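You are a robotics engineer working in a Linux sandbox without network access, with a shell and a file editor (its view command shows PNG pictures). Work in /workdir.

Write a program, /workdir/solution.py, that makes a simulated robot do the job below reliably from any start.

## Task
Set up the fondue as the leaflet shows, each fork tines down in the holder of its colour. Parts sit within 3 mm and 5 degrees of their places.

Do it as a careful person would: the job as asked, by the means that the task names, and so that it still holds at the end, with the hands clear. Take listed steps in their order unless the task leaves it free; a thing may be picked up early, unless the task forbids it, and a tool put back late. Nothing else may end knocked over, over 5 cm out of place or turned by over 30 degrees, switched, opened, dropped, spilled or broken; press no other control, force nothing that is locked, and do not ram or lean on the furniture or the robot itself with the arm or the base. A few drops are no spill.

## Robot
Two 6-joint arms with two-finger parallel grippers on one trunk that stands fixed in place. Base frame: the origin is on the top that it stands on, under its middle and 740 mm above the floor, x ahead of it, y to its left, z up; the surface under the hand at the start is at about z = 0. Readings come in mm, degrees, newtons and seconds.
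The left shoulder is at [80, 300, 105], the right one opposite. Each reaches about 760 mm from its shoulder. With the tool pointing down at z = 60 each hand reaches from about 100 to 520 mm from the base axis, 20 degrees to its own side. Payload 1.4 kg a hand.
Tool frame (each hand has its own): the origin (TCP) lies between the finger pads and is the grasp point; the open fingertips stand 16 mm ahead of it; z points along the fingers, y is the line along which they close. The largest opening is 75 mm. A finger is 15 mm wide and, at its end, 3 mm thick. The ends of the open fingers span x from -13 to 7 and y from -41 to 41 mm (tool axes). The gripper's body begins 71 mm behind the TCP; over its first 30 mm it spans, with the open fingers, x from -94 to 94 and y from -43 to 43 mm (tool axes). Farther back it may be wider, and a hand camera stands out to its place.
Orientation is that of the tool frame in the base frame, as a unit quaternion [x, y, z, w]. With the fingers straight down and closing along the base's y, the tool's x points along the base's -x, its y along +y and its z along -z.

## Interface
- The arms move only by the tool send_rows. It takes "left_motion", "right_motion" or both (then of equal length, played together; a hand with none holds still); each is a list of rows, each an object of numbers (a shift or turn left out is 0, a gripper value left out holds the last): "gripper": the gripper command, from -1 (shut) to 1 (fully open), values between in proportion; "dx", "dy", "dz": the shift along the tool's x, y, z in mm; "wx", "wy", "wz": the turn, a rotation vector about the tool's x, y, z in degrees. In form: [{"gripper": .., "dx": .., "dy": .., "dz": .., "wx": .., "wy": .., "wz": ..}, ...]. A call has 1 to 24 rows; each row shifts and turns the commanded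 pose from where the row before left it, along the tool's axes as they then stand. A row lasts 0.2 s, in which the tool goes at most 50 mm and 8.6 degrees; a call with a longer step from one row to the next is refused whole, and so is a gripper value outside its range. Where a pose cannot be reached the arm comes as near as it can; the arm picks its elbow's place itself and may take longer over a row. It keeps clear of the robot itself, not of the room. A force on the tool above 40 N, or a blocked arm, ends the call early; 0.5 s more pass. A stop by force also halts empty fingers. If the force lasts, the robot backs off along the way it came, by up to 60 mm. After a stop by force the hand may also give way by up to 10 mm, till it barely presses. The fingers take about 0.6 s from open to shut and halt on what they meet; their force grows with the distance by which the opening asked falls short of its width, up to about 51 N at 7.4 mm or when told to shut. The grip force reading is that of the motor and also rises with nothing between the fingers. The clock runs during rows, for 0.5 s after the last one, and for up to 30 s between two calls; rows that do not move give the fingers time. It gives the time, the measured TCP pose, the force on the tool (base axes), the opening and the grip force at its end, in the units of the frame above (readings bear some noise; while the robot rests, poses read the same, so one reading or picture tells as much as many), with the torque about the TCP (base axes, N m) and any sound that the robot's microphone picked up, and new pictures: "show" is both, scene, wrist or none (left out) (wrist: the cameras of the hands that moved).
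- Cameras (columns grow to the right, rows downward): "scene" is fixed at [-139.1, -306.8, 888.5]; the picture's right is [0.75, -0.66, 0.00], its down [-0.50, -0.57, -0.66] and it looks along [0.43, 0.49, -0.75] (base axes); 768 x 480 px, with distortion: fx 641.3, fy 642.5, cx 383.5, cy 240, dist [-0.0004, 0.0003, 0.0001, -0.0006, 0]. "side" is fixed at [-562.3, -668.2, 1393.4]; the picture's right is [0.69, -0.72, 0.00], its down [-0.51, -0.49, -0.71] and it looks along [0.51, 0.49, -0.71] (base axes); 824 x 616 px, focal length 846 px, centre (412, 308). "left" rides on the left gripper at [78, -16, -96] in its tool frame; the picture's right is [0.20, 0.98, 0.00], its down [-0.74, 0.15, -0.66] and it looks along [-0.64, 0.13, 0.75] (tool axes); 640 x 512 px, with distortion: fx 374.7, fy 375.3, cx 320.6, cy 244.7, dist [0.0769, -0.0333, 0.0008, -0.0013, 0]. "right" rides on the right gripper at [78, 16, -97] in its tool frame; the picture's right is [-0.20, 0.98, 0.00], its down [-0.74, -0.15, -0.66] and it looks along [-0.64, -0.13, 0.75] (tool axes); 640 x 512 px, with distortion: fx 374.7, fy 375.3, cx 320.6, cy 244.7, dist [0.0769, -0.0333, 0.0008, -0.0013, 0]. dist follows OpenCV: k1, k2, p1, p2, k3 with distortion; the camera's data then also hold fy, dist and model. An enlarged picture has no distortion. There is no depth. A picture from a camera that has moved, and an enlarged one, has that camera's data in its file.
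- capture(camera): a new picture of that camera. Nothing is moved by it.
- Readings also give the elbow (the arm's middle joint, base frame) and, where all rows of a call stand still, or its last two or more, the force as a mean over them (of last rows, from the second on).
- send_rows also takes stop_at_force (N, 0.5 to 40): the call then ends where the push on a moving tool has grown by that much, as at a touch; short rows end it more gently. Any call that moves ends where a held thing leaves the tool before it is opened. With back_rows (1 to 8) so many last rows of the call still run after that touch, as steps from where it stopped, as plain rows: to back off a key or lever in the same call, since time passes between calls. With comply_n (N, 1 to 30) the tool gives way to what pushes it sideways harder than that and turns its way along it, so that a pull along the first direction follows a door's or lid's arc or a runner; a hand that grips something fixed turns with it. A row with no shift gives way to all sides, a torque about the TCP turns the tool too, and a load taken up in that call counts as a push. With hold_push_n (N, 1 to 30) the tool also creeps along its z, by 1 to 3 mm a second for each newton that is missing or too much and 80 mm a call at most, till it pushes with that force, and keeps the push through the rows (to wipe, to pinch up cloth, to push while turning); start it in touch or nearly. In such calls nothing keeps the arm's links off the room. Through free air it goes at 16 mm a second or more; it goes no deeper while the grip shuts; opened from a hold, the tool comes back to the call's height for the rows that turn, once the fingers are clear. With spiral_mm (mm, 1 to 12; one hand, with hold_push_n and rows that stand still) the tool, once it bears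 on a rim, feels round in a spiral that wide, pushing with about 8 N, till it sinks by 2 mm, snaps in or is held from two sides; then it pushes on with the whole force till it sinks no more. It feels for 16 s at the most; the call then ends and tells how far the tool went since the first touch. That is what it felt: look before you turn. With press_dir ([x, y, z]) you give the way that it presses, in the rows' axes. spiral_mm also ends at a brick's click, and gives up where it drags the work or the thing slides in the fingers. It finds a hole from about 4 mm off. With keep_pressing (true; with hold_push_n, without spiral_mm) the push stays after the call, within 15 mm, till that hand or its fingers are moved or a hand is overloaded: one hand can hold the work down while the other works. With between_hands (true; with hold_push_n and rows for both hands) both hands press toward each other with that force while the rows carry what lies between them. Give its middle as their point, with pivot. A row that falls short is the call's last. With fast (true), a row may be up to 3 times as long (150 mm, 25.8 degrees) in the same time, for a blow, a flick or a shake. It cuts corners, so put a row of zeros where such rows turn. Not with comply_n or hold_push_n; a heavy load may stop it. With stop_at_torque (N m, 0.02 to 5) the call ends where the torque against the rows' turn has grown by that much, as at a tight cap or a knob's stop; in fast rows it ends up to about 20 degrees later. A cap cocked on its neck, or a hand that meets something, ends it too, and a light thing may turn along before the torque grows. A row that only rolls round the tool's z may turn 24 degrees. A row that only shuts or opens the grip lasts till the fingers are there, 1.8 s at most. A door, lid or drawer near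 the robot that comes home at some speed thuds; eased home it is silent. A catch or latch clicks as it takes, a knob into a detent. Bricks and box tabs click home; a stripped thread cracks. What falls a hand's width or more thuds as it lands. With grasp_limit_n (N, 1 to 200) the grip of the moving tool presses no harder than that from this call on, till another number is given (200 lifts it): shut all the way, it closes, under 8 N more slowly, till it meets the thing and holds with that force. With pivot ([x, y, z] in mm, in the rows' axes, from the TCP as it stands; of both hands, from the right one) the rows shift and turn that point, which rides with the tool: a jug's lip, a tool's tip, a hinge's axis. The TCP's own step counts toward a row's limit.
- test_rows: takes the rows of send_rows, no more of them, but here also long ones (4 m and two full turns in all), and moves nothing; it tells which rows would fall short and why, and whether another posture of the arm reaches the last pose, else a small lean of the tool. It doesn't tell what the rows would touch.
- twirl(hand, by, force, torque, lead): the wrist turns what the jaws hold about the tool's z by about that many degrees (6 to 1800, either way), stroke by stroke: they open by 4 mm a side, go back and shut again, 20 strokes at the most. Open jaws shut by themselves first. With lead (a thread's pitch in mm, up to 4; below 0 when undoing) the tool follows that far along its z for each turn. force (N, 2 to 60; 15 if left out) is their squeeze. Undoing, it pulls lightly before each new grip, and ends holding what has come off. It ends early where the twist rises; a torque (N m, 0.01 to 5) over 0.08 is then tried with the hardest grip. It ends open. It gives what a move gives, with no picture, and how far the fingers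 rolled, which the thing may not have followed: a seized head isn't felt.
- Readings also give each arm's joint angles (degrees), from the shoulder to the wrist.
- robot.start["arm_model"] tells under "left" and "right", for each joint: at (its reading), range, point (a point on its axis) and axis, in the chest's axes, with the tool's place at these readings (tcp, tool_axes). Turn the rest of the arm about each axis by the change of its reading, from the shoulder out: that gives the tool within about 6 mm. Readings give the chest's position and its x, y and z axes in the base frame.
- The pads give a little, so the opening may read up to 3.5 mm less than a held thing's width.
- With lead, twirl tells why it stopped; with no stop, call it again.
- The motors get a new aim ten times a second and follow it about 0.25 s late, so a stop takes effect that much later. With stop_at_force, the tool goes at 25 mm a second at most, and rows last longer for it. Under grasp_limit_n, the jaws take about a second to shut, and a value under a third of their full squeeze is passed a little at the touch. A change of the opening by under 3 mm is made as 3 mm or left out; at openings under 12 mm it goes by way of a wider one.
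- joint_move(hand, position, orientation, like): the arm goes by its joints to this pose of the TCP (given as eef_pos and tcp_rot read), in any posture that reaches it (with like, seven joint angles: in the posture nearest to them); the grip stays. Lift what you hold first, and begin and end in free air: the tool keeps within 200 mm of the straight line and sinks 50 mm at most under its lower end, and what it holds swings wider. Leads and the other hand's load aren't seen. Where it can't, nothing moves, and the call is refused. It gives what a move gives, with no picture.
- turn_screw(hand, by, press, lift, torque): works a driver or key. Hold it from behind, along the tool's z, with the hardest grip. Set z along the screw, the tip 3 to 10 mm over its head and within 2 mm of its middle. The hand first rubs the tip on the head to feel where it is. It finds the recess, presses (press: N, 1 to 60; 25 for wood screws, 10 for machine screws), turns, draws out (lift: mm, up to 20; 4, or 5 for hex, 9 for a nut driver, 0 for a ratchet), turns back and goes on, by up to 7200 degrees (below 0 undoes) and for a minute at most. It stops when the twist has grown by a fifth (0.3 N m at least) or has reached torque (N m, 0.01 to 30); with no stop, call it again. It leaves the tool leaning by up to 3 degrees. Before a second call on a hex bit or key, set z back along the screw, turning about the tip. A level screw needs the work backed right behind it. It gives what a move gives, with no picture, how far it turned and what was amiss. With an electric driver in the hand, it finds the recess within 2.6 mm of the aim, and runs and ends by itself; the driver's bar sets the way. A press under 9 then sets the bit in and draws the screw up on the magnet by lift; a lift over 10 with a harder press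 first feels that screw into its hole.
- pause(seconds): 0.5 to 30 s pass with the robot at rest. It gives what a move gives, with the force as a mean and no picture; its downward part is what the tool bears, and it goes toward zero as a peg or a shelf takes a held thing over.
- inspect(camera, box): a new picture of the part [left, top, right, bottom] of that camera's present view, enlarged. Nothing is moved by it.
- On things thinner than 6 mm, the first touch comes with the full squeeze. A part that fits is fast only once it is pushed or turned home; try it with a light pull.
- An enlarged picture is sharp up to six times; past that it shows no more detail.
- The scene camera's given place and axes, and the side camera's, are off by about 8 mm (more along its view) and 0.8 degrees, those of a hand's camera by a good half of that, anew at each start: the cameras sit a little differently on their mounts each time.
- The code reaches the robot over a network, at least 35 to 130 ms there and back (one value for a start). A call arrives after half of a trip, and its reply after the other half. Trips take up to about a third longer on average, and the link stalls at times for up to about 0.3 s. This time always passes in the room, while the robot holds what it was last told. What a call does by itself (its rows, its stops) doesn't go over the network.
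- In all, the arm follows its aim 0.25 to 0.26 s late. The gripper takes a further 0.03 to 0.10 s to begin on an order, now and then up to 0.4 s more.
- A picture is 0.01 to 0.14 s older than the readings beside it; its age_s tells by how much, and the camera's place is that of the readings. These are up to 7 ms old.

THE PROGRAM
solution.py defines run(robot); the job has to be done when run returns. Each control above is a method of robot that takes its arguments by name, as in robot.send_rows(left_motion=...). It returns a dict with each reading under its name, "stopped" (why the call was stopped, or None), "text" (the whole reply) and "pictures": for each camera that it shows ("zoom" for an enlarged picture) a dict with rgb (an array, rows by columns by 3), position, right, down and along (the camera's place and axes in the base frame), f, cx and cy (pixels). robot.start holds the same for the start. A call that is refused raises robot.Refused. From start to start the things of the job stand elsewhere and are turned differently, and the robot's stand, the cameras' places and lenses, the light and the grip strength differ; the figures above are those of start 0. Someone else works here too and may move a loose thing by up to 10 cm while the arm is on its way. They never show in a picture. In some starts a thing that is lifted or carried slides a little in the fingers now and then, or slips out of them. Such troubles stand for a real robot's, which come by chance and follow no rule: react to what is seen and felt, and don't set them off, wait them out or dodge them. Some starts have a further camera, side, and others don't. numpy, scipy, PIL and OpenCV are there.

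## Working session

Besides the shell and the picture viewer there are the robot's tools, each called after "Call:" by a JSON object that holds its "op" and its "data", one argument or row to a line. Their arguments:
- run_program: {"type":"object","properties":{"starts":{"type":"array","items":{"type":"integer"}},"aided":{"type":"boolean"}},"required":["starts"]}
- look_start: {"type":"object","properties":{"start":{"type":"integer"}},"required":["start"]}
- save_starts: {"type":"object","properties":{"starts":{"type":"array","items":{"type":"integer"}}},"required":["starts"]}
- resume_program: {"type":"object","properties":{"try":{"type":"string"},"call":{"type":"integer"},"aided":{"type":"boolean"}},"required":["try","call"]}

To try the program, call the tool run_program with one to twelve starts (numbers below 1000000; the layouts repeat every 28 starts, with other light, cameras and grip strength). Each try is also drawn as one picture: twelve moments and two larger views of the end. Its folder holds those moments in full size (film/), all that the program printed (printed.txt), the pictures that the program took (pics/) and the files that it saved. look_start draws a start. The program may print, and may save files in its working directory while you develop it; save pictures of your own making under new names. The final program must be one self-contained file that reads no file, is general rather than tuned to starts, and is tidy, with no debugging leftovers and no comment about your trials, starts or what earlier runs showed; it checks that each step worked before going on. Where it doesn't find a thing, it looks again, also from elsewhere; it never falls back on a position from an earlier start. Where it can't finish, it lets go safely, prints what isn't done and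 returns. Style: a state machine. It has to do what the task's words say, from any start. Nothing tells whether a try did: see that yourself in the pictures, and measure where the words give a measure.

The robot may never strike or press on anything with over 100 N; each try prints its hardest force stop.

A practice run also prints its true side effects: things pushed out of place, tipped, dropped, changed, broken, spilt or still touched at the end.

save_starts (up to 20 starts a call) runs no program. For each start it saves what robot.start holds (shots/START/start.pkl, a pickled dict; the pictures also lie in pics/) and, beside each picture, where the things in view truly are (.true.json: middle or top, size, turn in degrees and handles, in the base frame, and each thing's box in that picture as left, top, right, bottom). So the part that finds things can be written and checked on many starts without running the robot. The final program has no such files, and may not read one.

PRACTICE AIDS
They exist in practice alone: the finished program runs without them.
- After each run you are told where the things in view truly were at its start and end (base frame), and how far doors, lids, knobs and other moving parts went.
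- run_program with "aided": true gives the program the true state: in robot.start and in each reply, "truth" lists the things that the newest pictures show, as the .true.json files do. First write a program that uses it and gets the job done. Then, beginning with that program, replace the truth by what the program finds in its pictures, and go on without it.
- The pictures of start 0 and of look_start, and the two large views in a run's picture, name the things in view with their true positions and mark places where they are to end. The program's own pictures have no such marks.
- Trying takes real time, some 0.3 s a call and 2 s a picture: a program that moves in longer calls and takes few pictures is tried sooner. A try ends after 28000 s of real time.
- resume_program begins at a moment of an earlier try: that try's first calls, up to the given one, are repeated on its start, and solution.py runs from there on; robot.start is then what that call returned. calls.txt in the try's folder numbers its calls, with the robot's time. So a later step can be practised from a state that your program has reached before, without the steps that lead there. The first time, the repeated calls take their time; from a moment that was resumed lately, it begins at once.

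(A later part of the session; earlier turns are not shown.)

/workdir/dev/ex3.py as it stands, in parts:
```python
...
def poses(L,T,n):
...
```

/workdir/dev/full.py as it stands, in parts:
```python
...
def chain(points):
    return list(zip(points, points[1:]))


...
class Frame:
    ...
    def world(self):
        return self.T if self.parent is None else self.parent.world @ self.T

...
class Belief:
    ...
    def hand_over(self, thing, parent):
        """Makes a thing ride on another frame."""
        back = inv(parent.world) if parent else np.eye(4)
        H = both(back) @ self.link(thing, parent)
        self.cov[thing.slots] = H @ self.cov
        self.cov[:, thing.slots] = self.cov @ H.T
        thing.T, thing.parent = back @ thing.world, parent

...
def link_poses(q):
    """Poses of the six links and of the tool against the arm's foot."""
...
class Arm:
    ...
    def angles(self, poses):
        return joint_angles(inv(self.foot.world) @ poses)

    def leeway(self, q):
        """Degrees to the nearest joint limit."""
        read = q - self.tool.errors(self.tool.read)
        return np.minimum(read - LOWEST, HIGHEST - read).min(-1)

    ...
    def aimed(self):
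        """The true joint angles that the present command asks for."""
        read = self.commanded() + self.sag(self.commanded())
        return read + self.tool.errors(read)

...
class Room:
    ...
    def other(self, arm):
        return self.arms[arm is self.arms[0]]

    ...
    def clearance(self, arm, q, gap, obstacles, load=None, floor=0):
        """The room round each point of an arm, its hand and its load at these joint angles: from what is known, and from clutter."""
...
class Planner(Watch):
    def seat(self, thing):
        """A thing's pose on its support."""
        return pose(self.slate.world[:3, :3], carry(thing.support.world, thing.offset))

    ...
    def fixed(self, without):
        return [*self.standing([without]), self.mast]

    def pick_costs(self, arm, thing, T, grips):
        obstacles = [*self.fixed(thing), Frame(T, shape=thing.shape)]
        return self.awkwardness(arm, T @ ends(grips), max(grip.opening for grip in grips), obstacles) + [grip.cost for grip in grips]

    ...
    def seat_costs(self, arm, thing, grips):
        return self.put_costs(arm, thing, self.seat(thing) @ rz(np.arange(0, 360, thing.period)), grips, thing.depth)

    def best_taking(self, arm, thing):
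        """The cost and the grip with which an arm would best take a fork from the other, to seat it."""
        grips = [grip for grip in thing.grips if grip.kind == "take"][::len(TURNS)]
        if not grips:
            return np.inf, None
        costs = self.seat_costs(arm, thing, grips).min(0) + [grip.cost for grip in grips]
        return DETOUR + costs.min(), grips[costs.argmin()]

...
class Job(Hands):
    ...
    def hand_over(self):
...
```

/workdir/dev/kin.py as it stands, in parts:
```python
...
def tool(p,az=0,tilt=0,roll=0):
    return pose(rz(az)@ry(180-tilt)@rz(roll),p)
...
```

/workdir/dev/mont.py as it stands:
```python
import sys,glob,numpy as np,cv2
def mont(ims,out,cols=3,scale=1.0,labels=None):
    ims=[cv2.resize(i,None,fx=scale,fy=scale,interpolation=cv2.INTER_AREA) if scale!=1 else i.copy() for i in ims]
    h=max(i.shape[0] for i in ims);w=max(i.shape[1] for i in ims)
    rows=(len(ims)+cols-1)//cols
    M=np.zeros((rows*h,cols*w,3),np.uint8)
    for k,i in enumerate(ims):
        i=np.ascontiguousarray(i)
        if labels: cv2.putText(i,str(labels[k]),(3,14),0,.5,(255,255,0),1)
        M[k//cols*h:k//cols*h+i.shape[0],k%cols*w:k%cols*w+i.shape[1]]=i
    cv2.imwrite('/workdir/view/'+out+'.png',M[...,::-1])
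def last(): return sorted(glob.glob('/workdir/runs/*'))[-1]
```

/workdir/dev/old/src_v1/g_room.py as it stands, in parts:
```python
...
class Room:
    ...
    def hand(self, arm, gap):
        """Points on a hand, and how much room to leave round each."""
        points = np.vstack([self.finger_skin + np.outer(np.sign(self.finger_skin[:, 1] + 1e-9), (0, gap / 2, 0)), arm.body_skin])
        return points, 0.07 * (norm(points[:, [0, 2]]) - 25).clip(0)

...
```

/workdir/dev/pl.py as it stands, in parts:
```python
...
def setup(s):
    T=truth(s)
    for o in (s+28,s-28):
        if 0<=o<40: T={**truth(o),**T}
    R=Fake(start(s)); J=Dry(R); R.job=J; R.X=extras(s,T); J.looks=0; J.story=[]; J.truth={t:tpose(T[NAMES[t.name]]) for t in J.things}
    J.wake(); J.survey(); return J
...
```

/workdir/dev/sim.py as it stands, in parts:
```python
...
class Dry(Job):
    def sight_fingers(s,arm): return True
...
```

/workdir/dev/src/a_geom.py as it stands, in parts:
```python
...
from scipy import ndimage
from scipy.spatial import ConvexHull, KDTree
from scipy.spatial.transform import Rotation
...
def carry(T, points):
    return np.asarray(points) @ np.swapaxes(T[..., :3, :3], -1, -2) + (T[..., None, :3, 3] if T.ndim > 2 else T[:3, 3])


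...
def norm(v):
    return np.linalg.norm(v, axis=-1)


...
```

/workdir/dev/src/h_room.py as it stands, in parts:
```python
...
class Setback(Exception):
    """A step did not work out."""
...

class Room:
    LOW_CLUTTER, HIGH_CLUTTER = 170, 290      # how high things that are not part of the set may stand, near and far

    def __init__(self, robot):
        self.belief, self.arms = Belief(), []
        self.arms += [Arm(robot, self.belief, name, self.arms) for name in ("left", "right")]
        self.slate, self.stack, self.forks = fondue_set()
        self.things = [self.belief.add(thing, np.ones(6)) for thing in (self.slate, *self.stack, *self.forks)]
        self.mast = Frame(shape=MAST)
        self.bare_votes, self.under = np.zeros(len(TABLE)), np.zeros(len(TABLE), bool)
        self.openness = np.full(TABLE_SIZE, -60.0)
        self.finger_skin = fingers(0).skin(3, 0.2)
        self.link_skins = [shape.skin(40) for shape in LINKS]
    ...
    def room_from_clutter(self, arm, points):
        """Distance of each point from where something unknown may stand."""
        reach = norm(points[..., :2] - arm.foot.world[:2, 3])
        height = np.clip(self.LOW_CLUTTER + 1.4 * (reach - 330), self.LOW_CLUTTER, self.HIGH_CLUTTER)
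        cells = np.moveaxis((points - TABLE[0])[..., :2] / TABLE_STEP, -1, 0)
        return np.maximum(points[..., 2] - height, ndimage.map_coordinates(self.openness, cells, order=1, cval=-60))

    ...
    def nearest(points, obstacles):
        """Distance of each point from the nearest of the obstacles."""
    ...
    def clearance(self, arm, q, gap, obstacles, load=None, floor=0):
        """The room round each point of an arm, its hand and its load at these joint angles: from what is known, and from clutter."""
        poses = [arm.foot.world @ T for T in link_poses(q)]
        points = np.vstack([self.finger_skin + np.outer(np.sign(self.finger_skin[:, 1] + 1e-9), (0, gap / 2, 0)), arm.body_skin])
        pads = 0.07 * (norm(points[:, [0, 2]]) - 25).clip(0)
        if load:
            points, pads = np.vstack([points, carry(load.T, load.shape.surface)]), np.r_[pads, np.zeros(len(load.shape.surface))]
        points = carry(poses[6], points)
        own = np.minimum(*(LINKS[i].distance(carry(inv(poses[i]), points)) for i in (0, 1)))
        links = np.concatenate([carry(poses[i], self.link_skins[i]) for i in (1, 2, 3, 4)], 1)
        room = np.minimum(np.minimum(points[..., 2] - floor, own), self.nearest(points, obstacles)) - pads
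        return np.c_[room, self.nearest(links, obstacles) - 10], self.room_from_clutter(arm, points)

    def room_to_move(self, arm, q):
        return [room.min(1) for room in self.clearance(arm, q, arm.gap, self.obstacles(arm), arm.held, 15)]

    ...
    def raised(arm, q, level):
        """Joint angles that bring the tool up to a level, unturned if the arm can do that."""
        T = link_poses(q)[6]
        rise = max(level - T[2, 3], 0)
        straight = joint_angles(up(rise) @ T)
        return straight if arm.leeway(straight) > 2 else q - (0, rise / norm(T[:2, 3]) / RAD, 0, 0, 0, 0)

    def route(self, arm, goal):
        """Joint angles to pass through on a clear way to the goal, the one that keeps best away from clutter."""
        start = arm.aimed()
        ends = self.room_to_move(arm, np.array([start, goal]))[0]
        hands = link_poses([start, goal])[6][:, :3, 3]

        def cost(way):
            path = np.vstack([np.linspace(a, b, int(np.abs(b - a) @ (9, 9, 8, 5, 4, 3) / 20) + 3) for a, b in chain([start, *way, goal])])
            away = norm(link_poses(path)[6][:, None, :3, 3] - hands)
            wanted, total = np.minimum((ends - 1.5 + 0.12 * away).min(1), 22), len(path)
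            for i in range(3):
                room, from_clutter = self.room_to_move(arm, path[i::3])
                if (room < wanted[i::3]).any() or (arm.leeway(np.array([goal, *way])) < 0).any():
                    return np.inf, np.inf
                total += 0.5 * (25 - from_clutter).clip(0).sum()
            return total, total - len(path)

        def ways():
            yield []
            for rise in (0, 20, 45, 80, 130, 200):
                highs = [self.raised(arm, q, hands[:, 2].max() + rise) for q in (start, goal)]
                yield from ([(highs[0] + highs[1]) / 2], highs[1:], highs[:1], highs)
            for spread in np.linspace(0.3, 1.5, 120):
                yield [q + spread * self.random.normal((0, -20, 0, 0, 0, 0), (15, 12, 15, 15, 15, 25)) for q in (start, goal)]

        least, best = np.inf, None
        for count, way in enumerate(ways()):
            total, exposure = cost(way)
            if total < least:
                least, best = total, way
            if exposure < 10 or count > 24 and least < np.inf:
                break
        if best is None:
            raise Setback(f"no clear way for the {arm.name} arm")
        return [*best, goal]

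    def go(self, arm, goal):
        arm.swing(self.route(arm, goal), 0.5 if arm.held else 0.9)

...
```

```bash
cd /workdir/dev && cat sim.py wrap.py pl.py truth.py build.py
```

```text
"""Kinematic dry run of the planner with true places."""
from rep import *
from truth import start
import sys,json,traceback
def extras(s,T):
    l=s%28; off={1:(0,200),10:(50,250),5:(-50,-50)}.get(l,(-50,0) if l in(7,8,11,13,14,19,20,22,23) else (0,0))
    wedge=Shape(hulls=[np.vstack([box((-210,-96,0),(210,96,2)),box((-210,20,263),(210,96,265))])])
    wedge2=Shape(hulls=[np.vstack([box((-210,-96,0),(210,96,2)),box((-210,20,263),(210,96,265))])])
    X={'mill':Frame(at(236+off[0],-406+off[1],0),shape=Shape(hulls=[box((-65,-67,0),(65,67,125)),box((-90,-14,100),(14,14,145))])),
       'cone':Frame(at(288+off[0],-286+off[1],0),shape=Shape([(0,0,0,17,0,33)])),
       'leafM':Frame(at(446+off[0],-496+off[1],0)@rz(-109),shape=wedge),
       'leafF':Frame(at(612,176,0)@rz(-94) if l==5 else at(694+off[0],232+off[1],0)@rz(-109),shape=wedge)}
    mid=np.mean([T[c+' fondue fork']['centre'] for c in COLOURS],0)
    X['rest']=Frame(at(mid[0],mid[1],0)@rz(T['blue fondue fork']['yaw'])@at(0,-10,0),shape=Shape(hulls=[box((-67,-60,0),(67,60,4)),box((-67,-52,0),(67,-44,12)),box((-67,34,0),(67,42,12))]))
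    return X
class Fake:
    class Refused(Exception): pass
    def __init__(s,st): s.start=st; s.r={k:v for k,v in st.items() if k!='pictures'}; s.r['stopped']=None; s.rows=0; s.calls=0; s.worst={}; s.cmd={}
    def send_rows(s,left_motion=None,right_motion=None,**o):
        J=s.job; arm=J.arms[left_motion is None]; n=arm.name; T=s.cmd.get(n,arm.read_pose(s.r)); qs=[]; s.calls+=1
        for r in left_motion or right_motion:
            d=np.array([r[k] for k in('dx','dy','dz','wx','wy','wz')]); assert norm(d[:3])<=50 and norm(d[3:])<=8.6,d
            T=T@pose(turn(d[3:]),d[:3]); s.rows+=1; qs.append(joint_angles(inv(arm.drawn_foot)@T)+arm.tool.errors(arm.tool.read))
            if 'gripper' in r:
                g=(r['gripper']+1)*37.5; s.r[n+'_finger_gap']=max(g,s.width) if g==0 else g
        s.cmd[n]=T; qc=joint_angles(inv(arm.drawn_foot)@T); T=arm.drawn_foot@link_poses(qc+arm.sag(qc))[6]
        s.r[n+'_eef_pos']=T[:3,3]; s.r[n+'_tcp_rot']=Rotation.from_matrix(T[:3,:3]).as_quat()
        qs=np.array(qs); poses=[arm.foot.world@T for T in link_poses(qs)]
        pts=np.vstack([J.finger_skin+np.outer(np.sign(J.finger_skin[:,1]+1e-9),(0,arm.gap/2,0)),arm.body_skin]+([carry(arm.held.T,arm.held.shape.surface)] if arm.held else []))
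        P=np.concatenate([carry(poses[6],pts)]+[carry(poses[i],J.link_skins[i]) for i in(1,2,3,4)],1)
        for k,o in s.X.items():
            if k=='rest' and J.thing in J.forks: continue
            d=J.nearest(P,[o]).min()
            if d<s.worst.get(k,(45,))[0]: s.worst[k]=(round(d),n[0],J.thing.name[:5] if J.thing else 'survey',[f.name for f in traceback.extract_stack() if f.filename.endswith('full.py')][2:-2][:3])
        return dict(s.r)
class Dry(Job):
    def sight_fingers(s,arm): return True
    def vagueness(s,t): return 1 if t.parent is not s.slate and (t in s.forks or t.name=='pot') else 0
    def misfit(s,t): return 0
    def look(s,arm):
        s.looks+=1; seen=[]
        for t in s.things:
            if not t.known and framed(arm.camera.world,carry(s.truth[t],[t.shape.middle]),600)[0]:
                t.T=s.truth[t]; t.known=True
            if t.known: t.missing=False; seen.append(t)
        s.bare_votes[framed(arm.camera.world,TABLE,600)&(s.nearest(TABLE+(0,0,1),[*arm.robot.X.values(),*[Frame(t.world if t.known else s.truth[t],shape=t.shape) for t in s.things]])>22)&(TABLE[:,0]<660)&(TABLE[:,0]>110)]=1; s.claim([t for t in s.standing() if t.parent is None])
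        for f,h in zip(s.forks,HOLDERS): f.offset=(*h,HOLDER_FLOOR)
        return seen
    def grasp(s,arm,thing,grip):
        arm.robot.width=grip.width; tilt=angle_between((thing.world@grip.pose)[:3,2],-UP)
        s.story.append('%s:%s%d'%(thing.name[:3] if grip.kind!='take' else '>',arm.name[0].upper(),tilt)); return super().grasp(arm,thing,grip)
    def set_down(s): r=super().set_down(); s.story.append('(%d,%d)'%tuple(carry(s.thing.world,s.thing.shape.middle)[:2])); return r
    def witness(s,arm):
        o=super().witness(arm)
        if o is None: s.story.append('NOWITNESS'); return o
        foot=arm.held.world[:3,3]; across=unit(np.cross(arm.camera.world[:3,3]-foot,UP)); e=o.camera.world[:3,3]
        s.story.append('w%d/%d'%(10*abs(unit(e-foot)@across),norm(e-foot))); return o
if __name__=='__main__':
  for s in map(int,sys.argv[1:]):
    T=truth(s); 
    for o in (s+28,s-28):
        if 0<=o<40: T={**truth(o),**T}
    if any(n not in T for n in NAMES.values()): print(s,'no truth',[n for n in NAMES.values() if n not in T]); continue
    R=Fake(start(s)); J=Dry(R); R.job=J; R.X=extras(s,T); J.looks=0; J.story=[]; t0=time.time()
    J.truth={t:tpose(T[NAMES[t.name]]) for t in J.things}
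    J.run(); print(s,' '.join(J.story),'|',R.calls,R.rows,J.looks,'%ds'%(time.time()-t0),{k:v for k,v in R.worst.items() if v[0]<12 and v[3][:1]!=['wake']},flush=True)
"""Runs the job with a log (log.txt), overlays (ov/) and a record of all replies (rec.pkl)."""
import sys,os,pickle,traceback,time,types
import numpy as np, cv2
import build
M=types.ModuleType('fullsnap'); SRC=build.source(); open('full_used.py','w').write(SRC) if os.getcwd().startswith('/workdir/runs') else None
exec(compile(SRC,'/workdir/dev/full.py','exec'),M.__dict__); globals().update({k:v for k,v in M.__dict__.items() if not k.startswith('__')})
np.set_printoptions(precision=1,suppress=True,linewidth=200)
NAMES={'slate':'fondue slate','burner':'fondue burner','flame ring':'flame ring','stand':'pot stand','pot':'fondue pot','splash guard':'splash guard','lid':'fondue lid',**{c+' fork':c+' fondue fork' for c in COLOURS}}
class Log:
    f=None; n=0; t=0
    @classmethod
    def w(c,*a): c.f.write('%4d %5.0f '%(c.n,c.t)+' '.join(map(str,a))+'\n'); c.f.flush()
def pack(r):
    r=dict(r)
    r['pictures']={k:{**p,'rgb':cv2.imencode('.png',p['rgb'],[cv2.IMWRITE_PNG_COMPRESSION,1])[1]} for k,p in r.get('pictures',{}).items()}; return r
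def unpack(r):
    r=dict(r); r['pictures']={k:{**p,'rgb':cv2.imdecode(p['rgb'],1)} for k,p in r['pictures'].items()}; return r
class Rec:
    def __init__(s,robot,record=True):
        s.r=robot; s.start=robot.start; s.Refused=robot.Refused; s.last=robot.start; s.truth={t['name']:t for t in robot.start.get('truth') or []}; s.out=open('rec.pkl','wb') if record else None
        if record: pickle.dump(pack(robot.start),s.out)
    def send_rows(s,**o):
        Log.n+=1
        try: r=s.r.send_rows(**o)
        except s.Refused as e:
            Log.w('REFUSED',e); s.out and pickle.dump(dict(refused=str(e)),s.out); raise
        s.last=r; Log.t=r['time_s']
        if s.out: pickle.dump({**pack(r),'call':o},s.out); s.out.flush()
        s.truth.update({t['name']:t for t in r.get('truth') or []})
        if r['stopped']: n='left' if 'left_motion' in o else 'right'; Log.w('STOPPED',n,r['stopped'],r[n+'_force'])
        if r.get('sound'): Log.w('SOUND',r['sound'])
        return r
def draw(view,things,seen,g=.8):
    im=np.ascontiguousarray((255*(view.rgb/255.)**g).astype('uint8'))
    for t in things:
        for p in Trace(view,t,things,6).pixels: cv2.circle(im,(int(p[0]*16),int(p[1]*16)),10,(0,255,255) if t in seen else (255,0,255),-1,cv2.LINE_AA,4)
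    return im
fits=[]
_init=M.Fit.__init__
def init(s,view,thing,*a,**k): _init(s,view,thing,*a,**k); fits.append(s)
M.Fit.__init__=init
_settle=M.Arm.settle
def settle(s,goal,point,within,*a,**k):
    n=Log.n; e=_settle(s,goal,point,within,*a,**k); Log.w('   settle',s.name[0],Log.n-n,'err',e,'trim',s.trim,'F',np.array(s.robot.last[s.name+'_force'])); return e
M.Arm.settle=settle
class Dev(M.Job):
    pictures=True
    def view(s,arm,bl): s.lastview=super().view(arm,bl); return s.lastview
    def look(s,arm):
        fits.clear(); before={t:t.missing for t in s.things}; seen=super().look(arm); v=s.lastview; items=[]
        for t in s.things:
            f=[f for f in fits if f.thing is t and f.count>=8]
            if f and (t in(s.thing,s.slate) or t not in seen and f[-1].count>=20 or before[t]):
                items.append('%s%s %d/%.2f'%('' if t in seen else '!',t.name[:5],f[-1].count,f[-1].share)+(' %s'%f[-1].step if t is s.thing and not before[t] else '')+(' MISSING' if t.missing else ' found' if before[t] else ''))
        Log.w('  look',arm.name[0],'gap %.1f'%arm.gap,'; '.join(items))
        if s.pictures:
            os.makedirs('ov',exist_ok=True); cv2.imwrite('ov/%04d.jpg'%Log.n,draw(v,s.standing(),seen)[...,::-1],[cv2.IMWRITE_JPEG_QUALITY,88])
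        return seen
    def grasp(s,arm,thing,grip):
        T=thing.world@grip.pose; Log.w(' grasp',arm.name,thing.name,grip.kind,'tilt %.0f'%angle_between(T[:3,2],-UP),'at',T[:3,3],'q',arm.angles(T)); r=super().grasp(arm,thing,grip); Log.w(' grasped',r,'gap',arm.gap); return r
    def put(s,arm,goal,depth,parent):
        Log.w(' put',arm.name,arm.held.name,'at',goal()[:3,3],'q',arm.angles(goal()@inv(arm.held.T))); s.goal=goal; return super().put(arm,goal,depth,parent)
    def withdraw(s,arm,thing,*a):
        if s.arm is arm and s.state!='hand_over': Log.w(' release: off goal',change(s.goal(),thing.world),s.true_error(thing) if thing.parent else '')
        return super().withdraw(arm,thing,*a)
    def misfit(s,thing): r=super().misfit(thing); Log.w(' MISFIT',thing.name,'%.2f'%r,change(s.seat(thing),thing.world),'abs',(inv(s.slate.world)@thing.world)[:3,3]-thing.place,s.true_error(thing)); return r
    def vagueness(s,thing): r=super().vagueness(thing); Log.w('  vague %.2f'%r); return r
    def true_error(s,thing):
        T=s.robot.truth; a,b=T.get(NAMES[thing.name]),T.get('fondue slate')
        if not(a and b and thing.offset): return ''
        return 'TRUE %s tilt %s'%(carry(inv(at(*b['centre'][:2],0)@rz(b['yaw'])),a['centre'])-thing.place-(0,0,78.5 if thing in s.forks else thing.shape.high[2]/2),a['tilt'])
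for name in 'wake survey choose pick hand_over set_down place recover finish give_up review'.split():
    def make(name):
        def state(s):
            s.state=name
            if name!='choose': Log.w(name.upper(),s.thing.name if s.thing else '')
            try: return getattr(M.Job,name)(s)
            except s.troubles as e: Log.w('SETBACK',name,type(e).__name__,e); raise
        state.__name__=name; return state
    if hasattr(M.Job,name): setattr(Dev,name,make(name))
def run(robot):
    Log.f=open('log.txt','w'); Log.n=0
    try: Dev(Rec(robot)).run()
    except Exception: Log.w(traceback.format_exc()); print('CRASH')
class Replay:
    class Refused(Exception): pass
    class End(BaseException): pass
    def __init__(s,d,until=10**9): s.f=open(d+'/rec.pkl','rb'); s.start=unpack(pickle.load(s.f)); s.n=0; s.until=until
    def send_rows(s,**o):
        s.n+=1
        if s.n>s.until: raise s.End
        try: r=pickle.load(s.f)
        except EOFError: raise s.End
        if 'refused' in r: raise s.Refused(r['refused'])
        assert r['call'].keys()==o.keys(),('diverged',s.n,r['call'].keys(),o.keys())
        return unpack(r)
from sim import *
def setup(s):
    T=truth(s)
    for o in (s+28,s-28):
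        if 0<=o<40: T={**truth(o),**T}
    R=Fake(start(s)); J=Dry(R); R.job=J; R.X=extras(s,T); J.looks=0; J.story=[]; J.truth={t:tpose(T[NAMES[t.name]]) for t in J.things}
    J.wake(); J.survey(); return J
if __name__=='__main__':
    for s in range(28):
        T=truth(s)
        for o in (s+28,s-28):
            if 0<=o<40: T={**truth(o),**T}
        print(s,' '.join('%s %d,%d'%(k[:3],*T[v]['centre'][:2])+('/%d'%T[v]['yaw'] if k in('slate','blue fork') else '') for k,v in list(NAMES.items())[:8] if v in T))
import json,glob,pickle
def truth(s):
    T={}
    for f in glob.glob(f'/workdir/shots/{s}/pics/*.true.json'):
        for t in json.load(open(f))['things']:
            T[t['name']]=t
    return T
def start(s): return pickle.load(open(f'/workdir/shots/{s}/start.pkl','rb'))
import glob
def source(): return '\n\n'.join(open(f).read() for f in sorted(glob.glob('/workdir/dev/src/*.py')))
if __name__=='__main__': open('/workdir/dev/full.py','w').write(source())
```

```bash
cd /workdir/dev && python pl.py && cat rep.py | head -30
```

```text
0 sla 423,213/-94 bur 271,310 fla 287,451 sta 493,435 pot 602,-53 spl 508,-186 lid 287,-15 blu 449,-1/2
1 sla 359,401/-164 bur 289,599 fla 381,589 sta 537,627 pot 602,147 spl 533,16 lid 257,167 blu 448,199/0
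2 sla 316,226/9 bur 348,506 fla 342,409 sta 531,418 pot 601,-62 spl 516,-191 lid 230,-63 blu 453,-18/-8
3 sla 447,227/-90 bur 289,264 fla 331,412 sta 461,460 pot 589,-56 spl 538,-191 lid 349,-189 blu 370,-9/5
4 sla 447,227/-90 bur 287,148 fla 253,329 sta 463,448 pot 602,-53 spl 504,-178 lid 309,-201 blu 403,-15/-9
5 sla 275,172/8 bur 181,321 fla 348,374 sta 476,387 pot 550,-105 spl 486,-239 lid 211,-93 blu 394,-71/-9
6 sla 378,214/83 bur 400,384 fla 348,507 sta 537,427 pot 602,-53 spl 501,-188 lid 232,-66 blu 440,-11/-15
7 sla 354,184/-177 bur 349,333 fla 234,528 sta 475,412 pot 552,-53 spl 503,-184 lid 103,92 blu 393,-19/12
8 sla 286,222/-95 bur 271,393 fla 265,497 sta 477,428 pot 552,-53 spl 494,-185 lid 220,-120 blu 373,0/-11
9 sla 447,227/-90 bur 284,255 fla 316,362 sta 526,438 pot 602,-59 spl 536,-188 lid 236,-146 blu 438,13/-2
10 sla 497,477/-90 bur 350,655 fla 330,484 sta 561,676 pot 645,160 spl 466,76 lid 326,358 blu 479,240/-1
11 sla 350,200/-8 bur 328,392 fla 357,488 sta 479,401 pot 550,-61 spl 472,-188 lid 353,-186 blu 302,-2/31
12 sla 330,236/-107 bur 376,415 fla 265,453 sta 524,402 pot 585,-62 spl 532,-193 lid 304,-158 blu 424,1/7
13 sla 393,214/-89 bur 250,385 fla 211,501 sta 458,430 pot 552,-53 spl 483,-189 lid 307,-200 blu 340,-30/-3
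14 sla 397,227/-90 bur 344,461 fla 228,183 sta 465,413 pot 552,-53 spl 532,-187 lid 301,-153 blu 387,11/3
15 sla 447,227/-90 bur 317,555 fla 337,377 sta 526,432 pot 602,-53 spl 475,-189 lid 226,-143 blu 421,-14/9
16 sla 447,227/-90 bur 284,159 fla 291,332 sta 482,440 pot 594,-58 spl 522,-188 lid 241,-158 blu 412,9/35
17 sla 421,215/-100 bur 264,414 fla 369,490 sta 527,432 pot 602,-53 spl 515,-182 lid 391,-141 blu 448,-1/0
18 sla 340,247/81 bur 237,508 fla 355,420 sta 537,427 pot 591,-64 spl 522,-188 lid 312,-192 blu 351,-13/7
19 sla 397,227/-90 bur 233,520 fla 334,414 sta 487,427 pot 552,-53 spl 514,-185 lid 205,-18 blu 404,-1/-11
20 sla 397,227/-90 bur 303,392 fla 178,454 sta 468,441 pot 552,-53 spl 499,-183 lid 181,-22 blu 400,-21/8
21 sla 369,206/22 bur 295,386 fla 265,493 sta 502,428 pot 602,-53 spl 541,-186 lid 364,-163 blu 458,-11/6
22 sla 312,213/21 bur 294,384 fla 207,433 sta 488,432 pot 552,-53 spl 476,-184 lid 251,-137 blu 404,-6/5
23 sla 397,227/-90 bur 246,214 fla 279,525 sta 419,435 pot 552,-53 spl 343,-178 lid 133,7 blu 398,7/4
24 sla 380,204/91 bur 264,372 fla 309,470 sta 528,430 pot 602,-53 spl 529,-180 lid 225,-61 blu 442,-4/8
25 sla 387,184/0 bur 311,434 fla 279,325 sta 517,385 pot 602,-53 spl 443,-170 lid 281,-157 blu 461,5/4
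26 sla 366,216/-17 bur 386,521 fla 396,413 sta 537,427 pot 598,-54 spl 504,-191 lid 240,-29 blu 453,-2/-4
27 sla 447,227/-90 bur 274,180 fla 256,310 sta 423,441 pot 602,-53 spl 502,-184 lid 240,-136 blu 382,-4/-5
from full import *
import pickle,glob,time
from truth import truth
from mont import mont
np.set_printoptions(precision=2,suppress=True,linewidth=200)
def load(d):
    D=pickle.load(open(d+'/log.pkl','rb'))
    for l in D['log']: l['pic']['rgb']=cv2.imdecode(l['pic']['rgb'],1)
    return D
class Rb: pass
def draw(view,things,others=(),g=.8):
    im=np.ascontiguousarray((255*(view.rgb/255.)**g).astype('uint8'))
    for t in things:
        tr=Trace(view,t,[*things,*others],5)
        for p in tr.pixels: cv2.circle(im,(int(p[0]*16),int(p[1]*16)),12,(0,255,255),-1,cv2.LINE_AA,4)
    return im
NAMES={'slate':'fondue slate','burner':'fondue burner','flame ring':'flame ring','stand':'pot stand','pot':'fondue pot','splash guard':'splash guard','lid':'fondue lid',**{c+' fork':c+' fondue fork' for c in COLOURS}}
def tpose(t):
    if 'fork' in t['name']: return at(*t['centre'])@rz(t['yaw'])@rx(t['tilt'])@at(0,0,-78.5)
    return at(*t['centre'][:2],0)@rz(t['yaw'])
def errs(room,T):
    """errors against truth after the best planar alignment"""
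    th=[t for t in room.things if t.known]; mid=lambda t,P:carry(P,(0,0,78.5) if 'fork' in t.name else (0,0,0))
    A=np.array([mid(t,t.world) for t in th]); B=np.array([mid(t,tpose(T[NAMES[t.name]])) for t in th])
    a,b=A-A.mean(0),B-B.mean(0); ang=np.arctan2((a[:,0]*b[:,1]-a[:,1]*b[:,0]).sum(),(a[:,:2]*b[:,:2]).sum())/RAD
    e=carry(rz(ang),a)-b; e[:,2]=(A-B)[:,2]
    return {t.name:x.round(1).tolist() for t,x in zip(th,e)},(A-B).mean(0),ang
```

View /workdir/start0/pics/000_side.png

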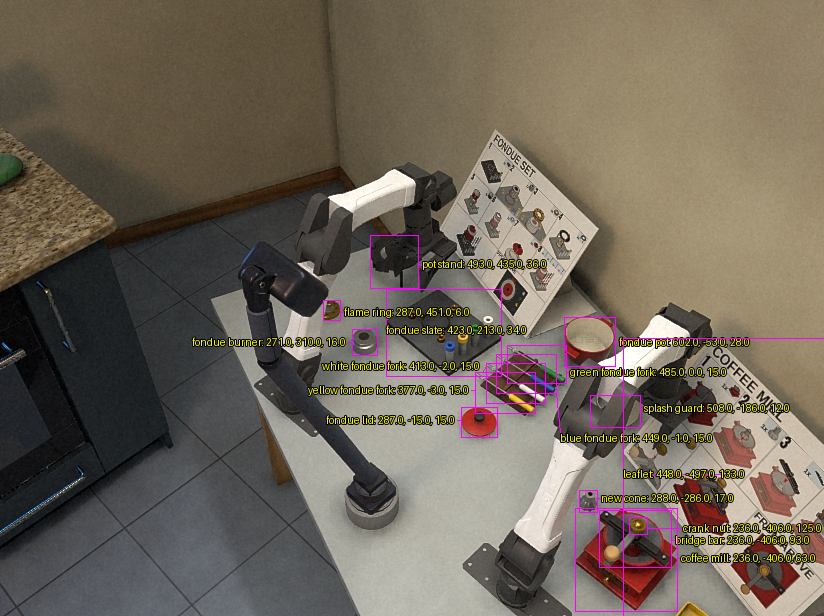

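```bash
cd /workdir/dev && cat > q1.py <<'E'
from pl import *
def fast(s):
    J=setup(s)
    for t in J.stack:
        t.T=J.seat(t); J.belief.hand_over(t,J.slate); t.placed=True
    return J
def show(J):
    o=J.openness
    for i in range(o.shape[0]-1,-1,-1): print('%4d '%TABLE[i*62,0]+''.join('#' if v<-25 else '+' if v<0 else '.' if v<25 else ' ' for v in o[i,::-1]))
if __name__=='__main__':
  for s in map(int,sys.argv[1:]):
    J=fast(s); show(J)
    for f in J.forks:
        for arm in J.arms:
            p=J.pick_costs(arm,f,f.world,f.grips); c=J.seat_costs(arm,f,f.grips); tk=J.best_taking(J.other(arm),f)
            tot=p+c.min(0); k=tot.argmin(); T=J.seat(f)@rz(c[:,k].argmin()*15)@f.grips[k].pose
            off=np.where([g.kind=='offer' for g in f.grips],p,np.inf).min()
            print(s,f.name,arm.name,'direct %.1f+%.1f'%(p[k],c.min(0)[k]),'handover %.1f+%.1f'%(off,tk[0]),end=' ')
            if tot[k]<np.inf:
                q=arm.angles(T); r,fc=J.clearance(arm,q[None],20,J.fixed(f)); print('z',T[:3,2],'x',T[:3,0],'q',q.round(),'clutter',fc.min().round(),(fc<0).sum())
            else: print()
        f.T=J.seat(f); J.belief.hand_over(f,J.slate)
E
python q1.py 11 4 25
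```

```text
 700 ##############################################################
 680 ##############################################################
 660 ###########++++++##########################+++++++++++++++++++
 640 ##########++....+######################+++++..................
 620 #########++..  .+#####################++.....                 
 600 ########++..   .++++##################+..                   ..
 580 ########+..    ....++++###############+.              .......+
 560 #######++.        ....++++###########++.              .++++..+
 540 ######++..           ....++++########+..             ..+##++++
 520 ######+..               ....++++#####+.              .++######
 500 ++++#++.                   ....++++#++.            ...+#######
 480 ...+++..                      ....+++..            .+++#######
 460   .....                          .....             .+#########
 440                                                   ..+#########
 420                                                   .++#########
 400                                                   .+##########
 380                                                   .+##########
 360                                                   .+##########
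 340                                                   .+##########
 320                                                   .++#########
 300           .....                                   ..+#########
 280          ..+++..                                   .+#########
 260         ..++#++..                                  .+#########
 240        ..++###++.                                  .+#########
 220       ..++#####+..                                 .+#########
 200      ..++######++..                      .......  ..+#########
 180 ......++########++.                      .+++++....++#########
 160 +++++++##########+..                     .+###+++..+##########
 140 #################++.........             .+#####++++##########
 120 ##################+++++++++...............+###################
 100 ##########################+++++++++++++++++###################
  80 ##############################################################
  60 ##############################################################
  40 ##############################################################
11 blue fork left direct inf+inf handover 3.2+inf 
11 blue fork right direct 4.2+1.3 handover 3.7+21.5 z [ 0.59  0.76 -0.26] x [-0.16 -0.2  -0.97] q [ 49.  20. 113. -28.  -3.  -1.] clutter 28.0 0
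11 yellow fork left direct inf+inf handover 3.8+inf 
11 yellow fork right direct 5.1+5.0 handover 4.2+20.9 z [ 0.3   0.92 -0.26] x [-0.08 -0.25 -0.97] q [ 45.  29.  99. -22. -26.  -8.] clutter 11.0 0
11 green fork left direct inf+inf handover 2.8+inf 
11 green fork right direct inf+inf handover 2.9+20.2 
11 white fork left direct 3.7+5.6 handover 2.7+inf z [ 0.6 -0.8  0. ] x [-0. -0. -1.] q [ 18.   9. 148. -67.  71.  -0.] clutter 65.0 0
11 white fork right direct inf+inf handover 2.8+20.0 
 700 ########################################++++##################
 680 ########################################+..++#################
 660 ###########++++++++###################+++...+++++++++++++#####
 640 ##########++......++++################+... .............+#####
 620 #########++..    ....+++##############+.              .++#####
 600 ########++..        ...+++###########++.             ..+######
 580 ########+..           ...+++++#######+..             .++######
 560 #######++.              .....++++++##+.              .+#######
 540 ######++..                  ......++++.             ..+#######
 520 ######+..                        ......             .++#######
 500 ++++#++.                                            .+########
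 480 ...+++..                                           ..+########
 460   .....                                            .++########
 440                                                    .+#########
 420                                                    .++########
 400                                                    ..++++#####
 380                                                     ....+++###
 360                                                        ...+###
 340                                                     ....+++###
 320                                                    ..++++#####
 300           .....                                    .++########
 280          ..+++..                                   .+#########
 260         ..++#++..                                  .++++######
 240        ..++###++.                                  ....+######
 220       ..++#####+..                                    .+######
 200      ..++######++..                                 ...+######
 180 ......++########++.                               ...+++######
 160 +++++++##########+..                             ..+++########
 140 #################++.........                     .++##########
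 120 ##################+++++++++.......................+###########
 100 ##########################+++++++++++++++++++++++++###########
  80 ##############################################################
  60 ##############################################################
  40 ##############################################################
4 blue fork left direct 4.5+4.4 handover 3.8+inf z [0.98 0.17 0.  ] x [ 0. -0. -1.] q [-50.   0. 158. -68. -60.  -0.] clutter 116.0 0
4 blue fork right direct 3.8+3.6 handover 4.7+19.3 z [-0.48  0.84 -0.26] x [-0.13  0.22  0.97] q [ 34.  58.  57.  50. -74. 105.] clutter 36.0 0
4 yellow fork left direct 4.8+5.7 handover 3.1+inf z [ 0.88 -0.41 -0.26] x [-0.23  0.11 -0.97] q [-21. -15. 150. -30.   4.   1.] clutter 106.0 0
4 yellow fork right direct 3.2+16.0 handover 3.6+20.1 z [-0.41  0.88 -0.26] x [-0.11  0.23  0.97] q [ 32.  60.  55.  41. -74. 115.] clutter 7.0 0
4 green fork left direct inf+inf handover 3.4+inf 
4 green fork right direct inf+inf handover 3.7+22.0 
4 white fork left direct 13.0+inf handover 3.1+inf 
4 white fork right direct inf+inf handover 3.6+inf 
 700 ########################################++++##################
 680 ########################################+..++#################
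 660 ###########++++++++###################+++...++++++++++++++++++
 640 ##########++......++++################+... ...................
 620 #########++..    ....+++##############+.              ....... 
 600 ########++..        ...+++###########++.             ..+++++..
 580 ########+..           ...+++++#######+..             .++###+++
 560 #######++.              .....++++####+.              .+#######
 540 ######++..                  ....++++#+.             ..+#######
 520 ######+..                      ....+++.             .++#######
 500 ++++#++.                          .....           ...+########
 480 ...+++..                                          .+++########
 460   .....                                           .+##########
 440                                                   .+##########
 420                                                   .+##########
 400                                                   .+##########
 380                                                   .+##########
 360                                                   .+##########
 340                                                   .+##########
 320                                                   .++#########
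 300           .....                                   ..+#########
 280          ..+++..                                   .+#########
 260         ..++#++..                                  .++########
 240        ..++###++.                                  ..+########
 220       ..++#####+..                                 .++########
 200      ..++######++..                      .......  ..+#########
 180 ......++########++.                      .+++++....++#########
 160 +++++++##########+..                     .+###+++..+##########
 140 #################++.........             .+#####++++##########
 120 ##################+++++++++...............+###################
 100 ##########################+++++++++++++++++###################
  80 ##############################################################
  60 ##############################################################
  40 ##############################################################
25 blue fork left direct inf+inf handover 4.3+inf 
25 blue fork right direct 10.5+1.2 handover 4.9+26.9 z [ 0.55  0.79 -0.26] x [-0.15 -0.21 -0.97] q [ 43.  26. 105. -25. -12.  -3.] clutter 19.0 0
25 yellow fork left direct inf+inf handover inf+inf 
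25 yellow fork right direct inf+inf handover 3.4+22.2 
25 green fork left direct inf+inf handover inf+inf 
25 green fork right direct inf+inf handover 11.6+21.0 
25 white fork left direct 3.6+5.1 handover inf+inf z [ 0.57 -0.82  0.  ] x [-0. -0. -1.] q [ 16.  15. 140. -65.  71.  -0.] clutter 80.0 0
25 white fork right direct inf+inf handover 3.5+20.7 
```

```bash
cd /workdir/dev && cp -r src old/src_v3 && python - <<'E'
import re
p='src/h_room.py'; s=open(p).read()
a=s.index("    def route(self, arm, goal):"); b=s.index("    def go(self, arm, goal):")
new='''    def route(self, arm, goal):
        """Joint angles to pass through on the shortest clear way to the goal, found in a map of likely stops."""
        ends = np.array([arm.aimed(), goal])
        hands, spare = link_poses(ends)[6][:, :3, 3], np.array(self.room_to_move(arm, ends))

        def tolls(q):
            """What it costs to pass at these angles: near its ends a way may be about as tight as they are."""
            away = norm(link_poses(q)[6][:, None, :3, 3] - hands)
            wanted = np.minimum((spare[:, None] - 1.5 + 0.12 * away).min(2), 22)
            lack, exposure = (wanted - self.room_to_move(arm, q)).clip(0)
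            return np.where(lack > 0.4 * wanted[0].clip(0), np.inf, 6 * lack + exposure + 0.1 * exposure ** 2)

        def toll(a, b):
            path, total = np.linspace(a, b, int(np.abs(b - a) @ self.SWEEP / 16) + 4)[1:-1], 0
            for part in (path[1::2], path[::2]):
                total += tolls(part).sum() if total < np.inf else 0
            return total

        if arm.leeway(goal) < 0:
            raise Setback(f"the {arm.name} arm can't reach that far")
        if toll(*ends) < 3:
            return [goal]
        highs = np.array([[self.raised(arm, q, max(hand[2] + rise, hands[:, 2].max() + rise - 60)) for q, hand in zip(ends, hands)]
                          for rise in (20, 45, 80, 130, 200)])
        stops = np.vstack([ends, *highs, highs.mean(1)])
        for count in (150, 600):
            shares, spreads = self.random.uniform(-0.3, 1.3, (count, 1)).clip(0, 1), self.random.uniform(0.1, 2, (count, 1))
            drawn = ends[0] + shares * (ends[1] - ends[0]) + spreads * self.random.normal((0, -10, 0, 0, 0, 0), self.SCATTER, (count, 6))
            stops = np.vstack([stops, drawn[arm.leeway(drawn) > 2]])
            stops = stops[np.r_[True, True, tolls(stops[2:]) < 3]]
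            way = shortest_way(norm((stops[:, None] - stops) * self.SWEEP) / 16 + 4, lambda i, j: toll(stops[i], stops[j]), count)
            if way:
                return list(stops[way[1:]])
        raise Setback(f"no clear way for the {arm.name} arm")

'''
s=s[:a]+new+s[b:]
s=s.replace('''class Room:
''','''def shortest_way(lengths, toll, patience):
    """The way from stop 0 to stop 1 with the least sum of lengths and tolls; these are asked for only where needed."""
    asked = np.zeros(lengths.shape, bool)
    while True:
        open_ways = np.where(asked | (asked.sum() < 2 * patience), lengths, np.inf)
        costs, before = dijkstra(open_ways, indices=1, return_predecessors=True)
        if costs[0] == np.inf:
            return None
        way = [0]
        while way[-1] != 1:
            way.append(before[way[-1]])
        if all(asked[leg] for leg in chain(way)):
            return way
        for i, j in chain(way):
            if not asked[i, j]:
                lengths[i, j] = lengths[j, i] = lengths[i, j] + toll(i, j)
                asked[i, j] = asked[j, i] = True


class Room:
''')
s=s.replace('''may stand, near and far
''','''may stand, near and far
    SWEEP = np.array([9, 9, 8, 5, 4, 3])      # mm that the hand moves for each degree of each joint, at most
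    SCATTER = np.array([12, 10, 15, 15, 15, 25])
''')
s=s.replace('''        links = np.concatenate([carry(poses[i], self.link_skins[i]) for i in (1, 2, 3, 4)], 1)
''','''        upper_arm, *links = (carry(poses[i], self.link_skins[i]) for i in (1, 2, 3, 4))
''').replace('''        return np.c_[room, self.nearest(links, obstacles) - 10], self.room_from_clutter(arm, points)
''','''        room = np.c_[room, self.nearest(np.concatenate([upper_arm, *links], 1), obstacles) - 10]
        return room, self.room_from_clutter(arm, np.concatenate([points, *links], 1))
''')
open(p,'w').write(s)
p='src/a_geom.py'; s=open(p).read()
s=s.replace("from scipy.spatial import ConvexHull","from scipy.sparse.csgraph import dijkstra\nfrom scipy.spatial import ConvexHull"); open(p,'w').write(s)
p='sim.py'; s=open(p).read()
s=s.replace("    def sight_fingers(s,arm): return True\n","""    def sight_fingers(s,arm): return True
    def route(s,arm,goal):
        t=time.time()
        try: r=super().route(arm,goal); s.vias[len(r)]+=1; return r
        finally: s.rt+=time.time()-t; s.rmax=max(s.rmax,time.time()-t)
    rt=rmax=0
    @functools.cached_property
    def vias(s): return collections.Counter()
""").replace("'%ds'%(time.time()-t0)","'%ds route %d max %d'%(time.time()-t0,J.rt,J.rmax),sorted(J.vias.items())")
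open(p,'w').write(s)
E
python build.py; (python sim.py 11 23 1 3 | uniq > /tmp/a.txt &  python sim.py 25 26 18 7 | uniq > /tmp/b.txt; wait); cat /tmp/a.txt /tmp/b.txt
```

```text
The fondue is set up.
11 bur:L19 fla:L9 sta:L19 pot:R50 w8/264 spl:R40 (460,-20) spl:L40 lid:L40 blu:R11 w5/335 yel:R15 w7/255 gre:R10 >:L83 w8/309 whi:L2 w7/306 | 222 1713 113 40s route 24 max 3 [(1, 22), (2, 21), (3, 4)] {'mill': (7, 'r', 'green', ['park', 'go', 'swing']), 'leafF': (-41, 'l', 'white', ['put', 'withdraw'])}
The fondue is set up.
23 bur:L19 fla:L29 sta:L19 pot:L40 w8/333 spl:L40 lid:L40 blu:R26 w7/297 yel:L23 w7/293 gre:R23 w6/308 whi:R20 >:L60 w7/318 | 212 1704 107 30s route 18 max 3 [(1, 25), (2, 21), (3, 1)] {'mill': (4, 'r', 'survey', ['look_for', 'go', 'swing']), 'leafF': (0, 'l', 'yello', ['put', 'slide'])}
The fondue is set up.
1 bur:L20 fla:L19 sta:L40 pot:L30 w4/352 spl:L40 lid:L29 blu:L15 w2/372 yel:L15 w8/302 gre:L23 w8/316 whi:L15 w9/297 | 202 1706 104 50s route 36 max 4 [(1, 13), (2, 30), (3, 1)] {'mill': (0, 'r', 'survey', ['swing'])}
The fondue is set up.
3 bur:L19 fla:L20 sta:L19 pot:L50 w8/411 spl:R29 (199,139) spl:L30 lid:L40 blu:R12 w7/324 yel:L20 w7/324 gre:R15 w8/308 whi:R23 w8/382 | 209 1597 107 34s route 19 max 4 [(1, 22), (2, 21)] {'leafM': (6, 'r', 'survey', ['swing']), 'leafF': (-11, 'l', 'yello', ['put', 'slide'])}
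The fondue is set up.
25 bur:L9 fla:L19 sta:L19 pot:R50 w8/347 spl:L40 lid:L40 blu:R15 w8/324 yel:R20 >:L76 w8/254 gre:R20 >:L88 w8/348 whi:L20 w8/400 | 217 1707 111 42s route 26 max 4 [(1, 24), (2, 19), (3, 4)] {'leafM': (5, 'r', 'survey', ['swing']), 'leafF': (-27, 'l', 'white', ['put', 'withdraw'])}
The fondue is set up.
26 bur:L19 fla:L19 sta:L19 pot:R50 w8/270 spl:R9 (179,79) spl:L40 lid:L29 blu:L20 w9/339 yel:L23 w7/274 gre:R20 >:L64 w9/333 whi:L23 w6/344 | 223 1698 113 47s route 32 max 4 [(1, 16), (2, 26), (3, 4)] {'leafM': (6, 'r', 'survey', ['swing']), 'leafF': (-22, 'l', 'blue ', ['put', 'withdraw'])}
Setback in place: no clear way for the left arm
The fondue is set up.
18 bur:L19 fla:L19 sta:L19 pot:L50 w8/365 spl:R19 (179,-40) spl:L40 lid:L40 blu:R10 >:L46 w9/369 yel:R10 >:L94 w9/317 gre:R20 >:L95 w4/316 whi:R23 w3/206 | 262 2150 129 64s route 43 max 16 [(1, 33), (2, 21), (3, 3), (4, 2)] {'leafM': (5, 'r', 'survey', ['swing'])}
The fondue is set up.
7 bur:L19 fla:L40 sta:L19 pot:L50 w5/381 spl:R19 (199,-80) spl:L30 lid:L40 blu:R11 w8/235 yel:R11 w5/232 gre:R11 w8/236 whi:R11 w7/281 | 219 1775 109 32s route 16 max 3 [(1, 24), (2, 21), (3, 1), (4, 1)] {'mill': (3, 'r', 'survey', ['look_for']), 'leafF': (7, 'l', 'pot', ['put', 'withdraw']), 'rest': (7, 'l', 'pot', ['grasp', 'settle', 'slide'])}
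```

```bash
cd /workdir/dev && cat > q2.py <<'E'
from q1 import *
s=int(sys.argv[1]); J=fast(s); R=J.arms[0].robot
old=R.send_rows
def sr(**o):
    w=dict(R.worst); r=old(**o)
    for k in R.worst:
        if R.worst[k]!=w.get(k) and R.worst[k][0]<10:
            arm=J.arms['right_motion' in o]; q=arm.aimed(); print(k,R.worst[k],q.round(),arm.tool.world[:3,3],arm.tool.world[:3,2],J.room_to_move(arm,q[None]))
    return r
R.send_rows=sr
st=J.choose
while st: st=st()
print(J.story); show(J)
E
python q2.py 11
```

```text
leafF (-8, 'r', 'blue ', ['slide']) [ 49.  20. 113. -28.  -3.  -1.] [415.76 122.53 123.73] [ 0.59  0.76 -0.26] [array([-21.07]), array([-41.17])]
leafF (-8, 'r', 'blue ', ['withdraw']) [ 49.  20. 113. -28.  -3.  -1.] [415.73 122.49 122.6 ] [ 0.59  0.76 -0.26] [array([-21.07]), array([-41.17])]
leafF (-41, 'l', 'white', ['slide']) [ 18.   9. 148. -67.  71.   0.] [432.23 254.22 119.54] [ 0.6 -0.8  0. ] [array([-10.68]), array([-76.89])]
leafF (-41, 'l', 'white', ['withdraw']) [ 18.   9. 148. -67.  71.   0.] [432.21 254.22 118.5 ] [ 0.6 -0.8 -0. ] [array([-10.68]), array([-76.89])]
The fondue is set up.
['blu:R11', 'w4/342', 'yel:R15', 'w7/248', 'gre:R10', '>:L72', 'w8/321', 'whi:L2', 'w5/351']
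 700 ##############################################################
 680 ##############################################################
 660 ###########++++++######################+++++++++++++++++++++++
 640 ##########++....+######################+......................
 620 #########++..  .+#####################++.                     
 600 ########++..   .++++##################+..                   ..
 580 ########+..    ....++++###############+.              .......+
 560 #######++.        ....++++###########++.              .++++..+
 540 ######++..           ....++++########+..             ..+##++++
 520 ######+..               ....++++#####+.              .++######
 500 ++++#++.                   ....++++#++.            ...+#######
 480 ...+++..                      ....+++..            .+++#######
 460   .....                          .....             .+#########
 440                                                   ..+#########
 420                                                   .++#########
 400                                                   .+##########
 380                                                   .+##########
 360                                                   .+##########
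 340                                                   .+##########
 320                                                   .+++########
 300           .....                                   ...++#######
 280          ..+++..                                   ...+#######
 260         ..++#++..                                  .+++#######
 240        ..++###++.                                  .+#########
 220       ..++#####+..                                 .+#########
 200      ..++######++..                                .+#########
 180 ......++########++.                                .+#########
 160 +++++++##########+..                               .++########
 140 #################++.........                       ..+########
 120 ##################+++++++++..........................+########
 100 ##########################++++++++++++++++++++++++++++########
  80 ##############################################################
  60 ##############################################################
  40 ##############################################################
```

```bash
cd /workdir/dev && python - <<'E'
p='sim.py'; s=open(p).read()
s=s.replace("if arm.held else []))","if arm.held and arm.held.parent is arm.tool else []))")
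s=s.replace("""            d=J.nearest(P,[o]).min()
""","""            D=J.nearest(P,[o]); d=D.min(); row,col=np.unravel_index(D.argmin(),D.shape); part=np.searchsorted(np.cumsum([len(pts)]+[len(J.link_skins[i]) for i in(1,2,3,4)]),col,'right')
""").replace("(round(d),n[0],J.thing","(round(d),n[0]+str(part),qs[row].round().astype(int).tolist(),J.thing").replace("if v[0]<12 and v[3][:1]!=['wake']","if v[0]<15")
s=s.replace("            if k=='rest' and J.thing in J.forks: continue\n","            if k=='rest' and J.thing in J.forks or not J.awake: continue\n")
open(p,'w').write(s)
E
(python sim.py 11 23 1  | uniq > /tmp/a.txt &  python sim.py 18 7 | uniq > /tmp/b.txt; wait); cat /tmp/a.txt /tmp/b.txt
```

```text
The fondue is set up.
11 bur:L19 fla:L9 sta:L19 pot:R50 w8/264 spl:R40 (460,-20) spl:L40 lid:L40 blu:R11 w5/335 yel:R15 w7/255 gre:R10 >:L83 w8/309 whi:L2 w7/306 | 222 1713 113 49s route 31 max 4 [(1, 22), (2, 21), (3, 4)] {'mill': (7, 'r1', [12, -33, 113, 46, -28, 53], 'green', ['park', 'go', 'swing']), 'rest': (13, 'l0', [-54, 45, 69, 31, 21, 27], 'lid', ['grasp', 'settle', 'slide']), 'leafF': (7, 'r0', [38, 19, 84, 38, 19, 40], 'pot', ['put', 'go', 'swing'])}
The fondue is set up.
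23 bur:L19 fla:L29 sta:L19 pot:L40 w8/333 spl:L40 lid:L40 blu:R26 w7/297 yel:L23 w7/293 gre:R23 w6/308 whi:R20 >:L60 w7/318 | 212 1704 107 30s route 17 max 3 [(1, 25), (2, 21), (3, 1)] {'mill': (4, 'r1', [-27, -47, 124, 82, -48, 92], 'survey', ['look_for', 'go', 'swing'])}
The fondue is set up.
1 bur:L20 fla:L19 sta:L40 pot:L30 w4/352 spl:L40 lid:L29 blu:L15 w2/372 yel:L15 w8/302 gre:L23 w8/316 whi:L15 w9/297 | 202 1706 104 44s route 32 max 4 [(1, 13), (2, 30), (3, 1)] {'mill': (9, 'r1', [45, 48, 53, 42, -54, 41], 'blue ', ['put', 'witness', 'go'])}
Setback in place: no clear way for the left arm
The fondue is set up.
18 bur:L19 fla:L19 sta:L19 pot:L50 w8/365 spl:R19 (179,-40) spl:L40 lid:L40 blu:R10 >:L46 w9/369 yel:R10 >:L94 w9/317 gre:R20 >:L95 w4/316 whi:R23 w3/206 | 262 2150 129 60s route 40 max 16 [(1, 33), (2, 21), (3, 3), (4, 2)] {}
The fondue is set up.
7 bur:L19 fla:L40 sta:L19 pot:L50 w5/381 spl:R19 (199,-80) spl:L30 lid:L40 blu:R11 w8/235 yel:R11 w5/232 gre:R11 w8/236 whi:R11 w7/281 | 219 1775 109 27s route 13 max 2 [(1, 24), (2, 21), (3, 1), (4, 1)] {'mill': (3, 'r1', [-28, -47, 125, 82, -48, 91], 'survey', ['look_for']), 'rest': (7, 'l0', [-38, 40, 80, 11, 13, 19], 'pot', ['grasp', 'settle', 'slide'])}
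```

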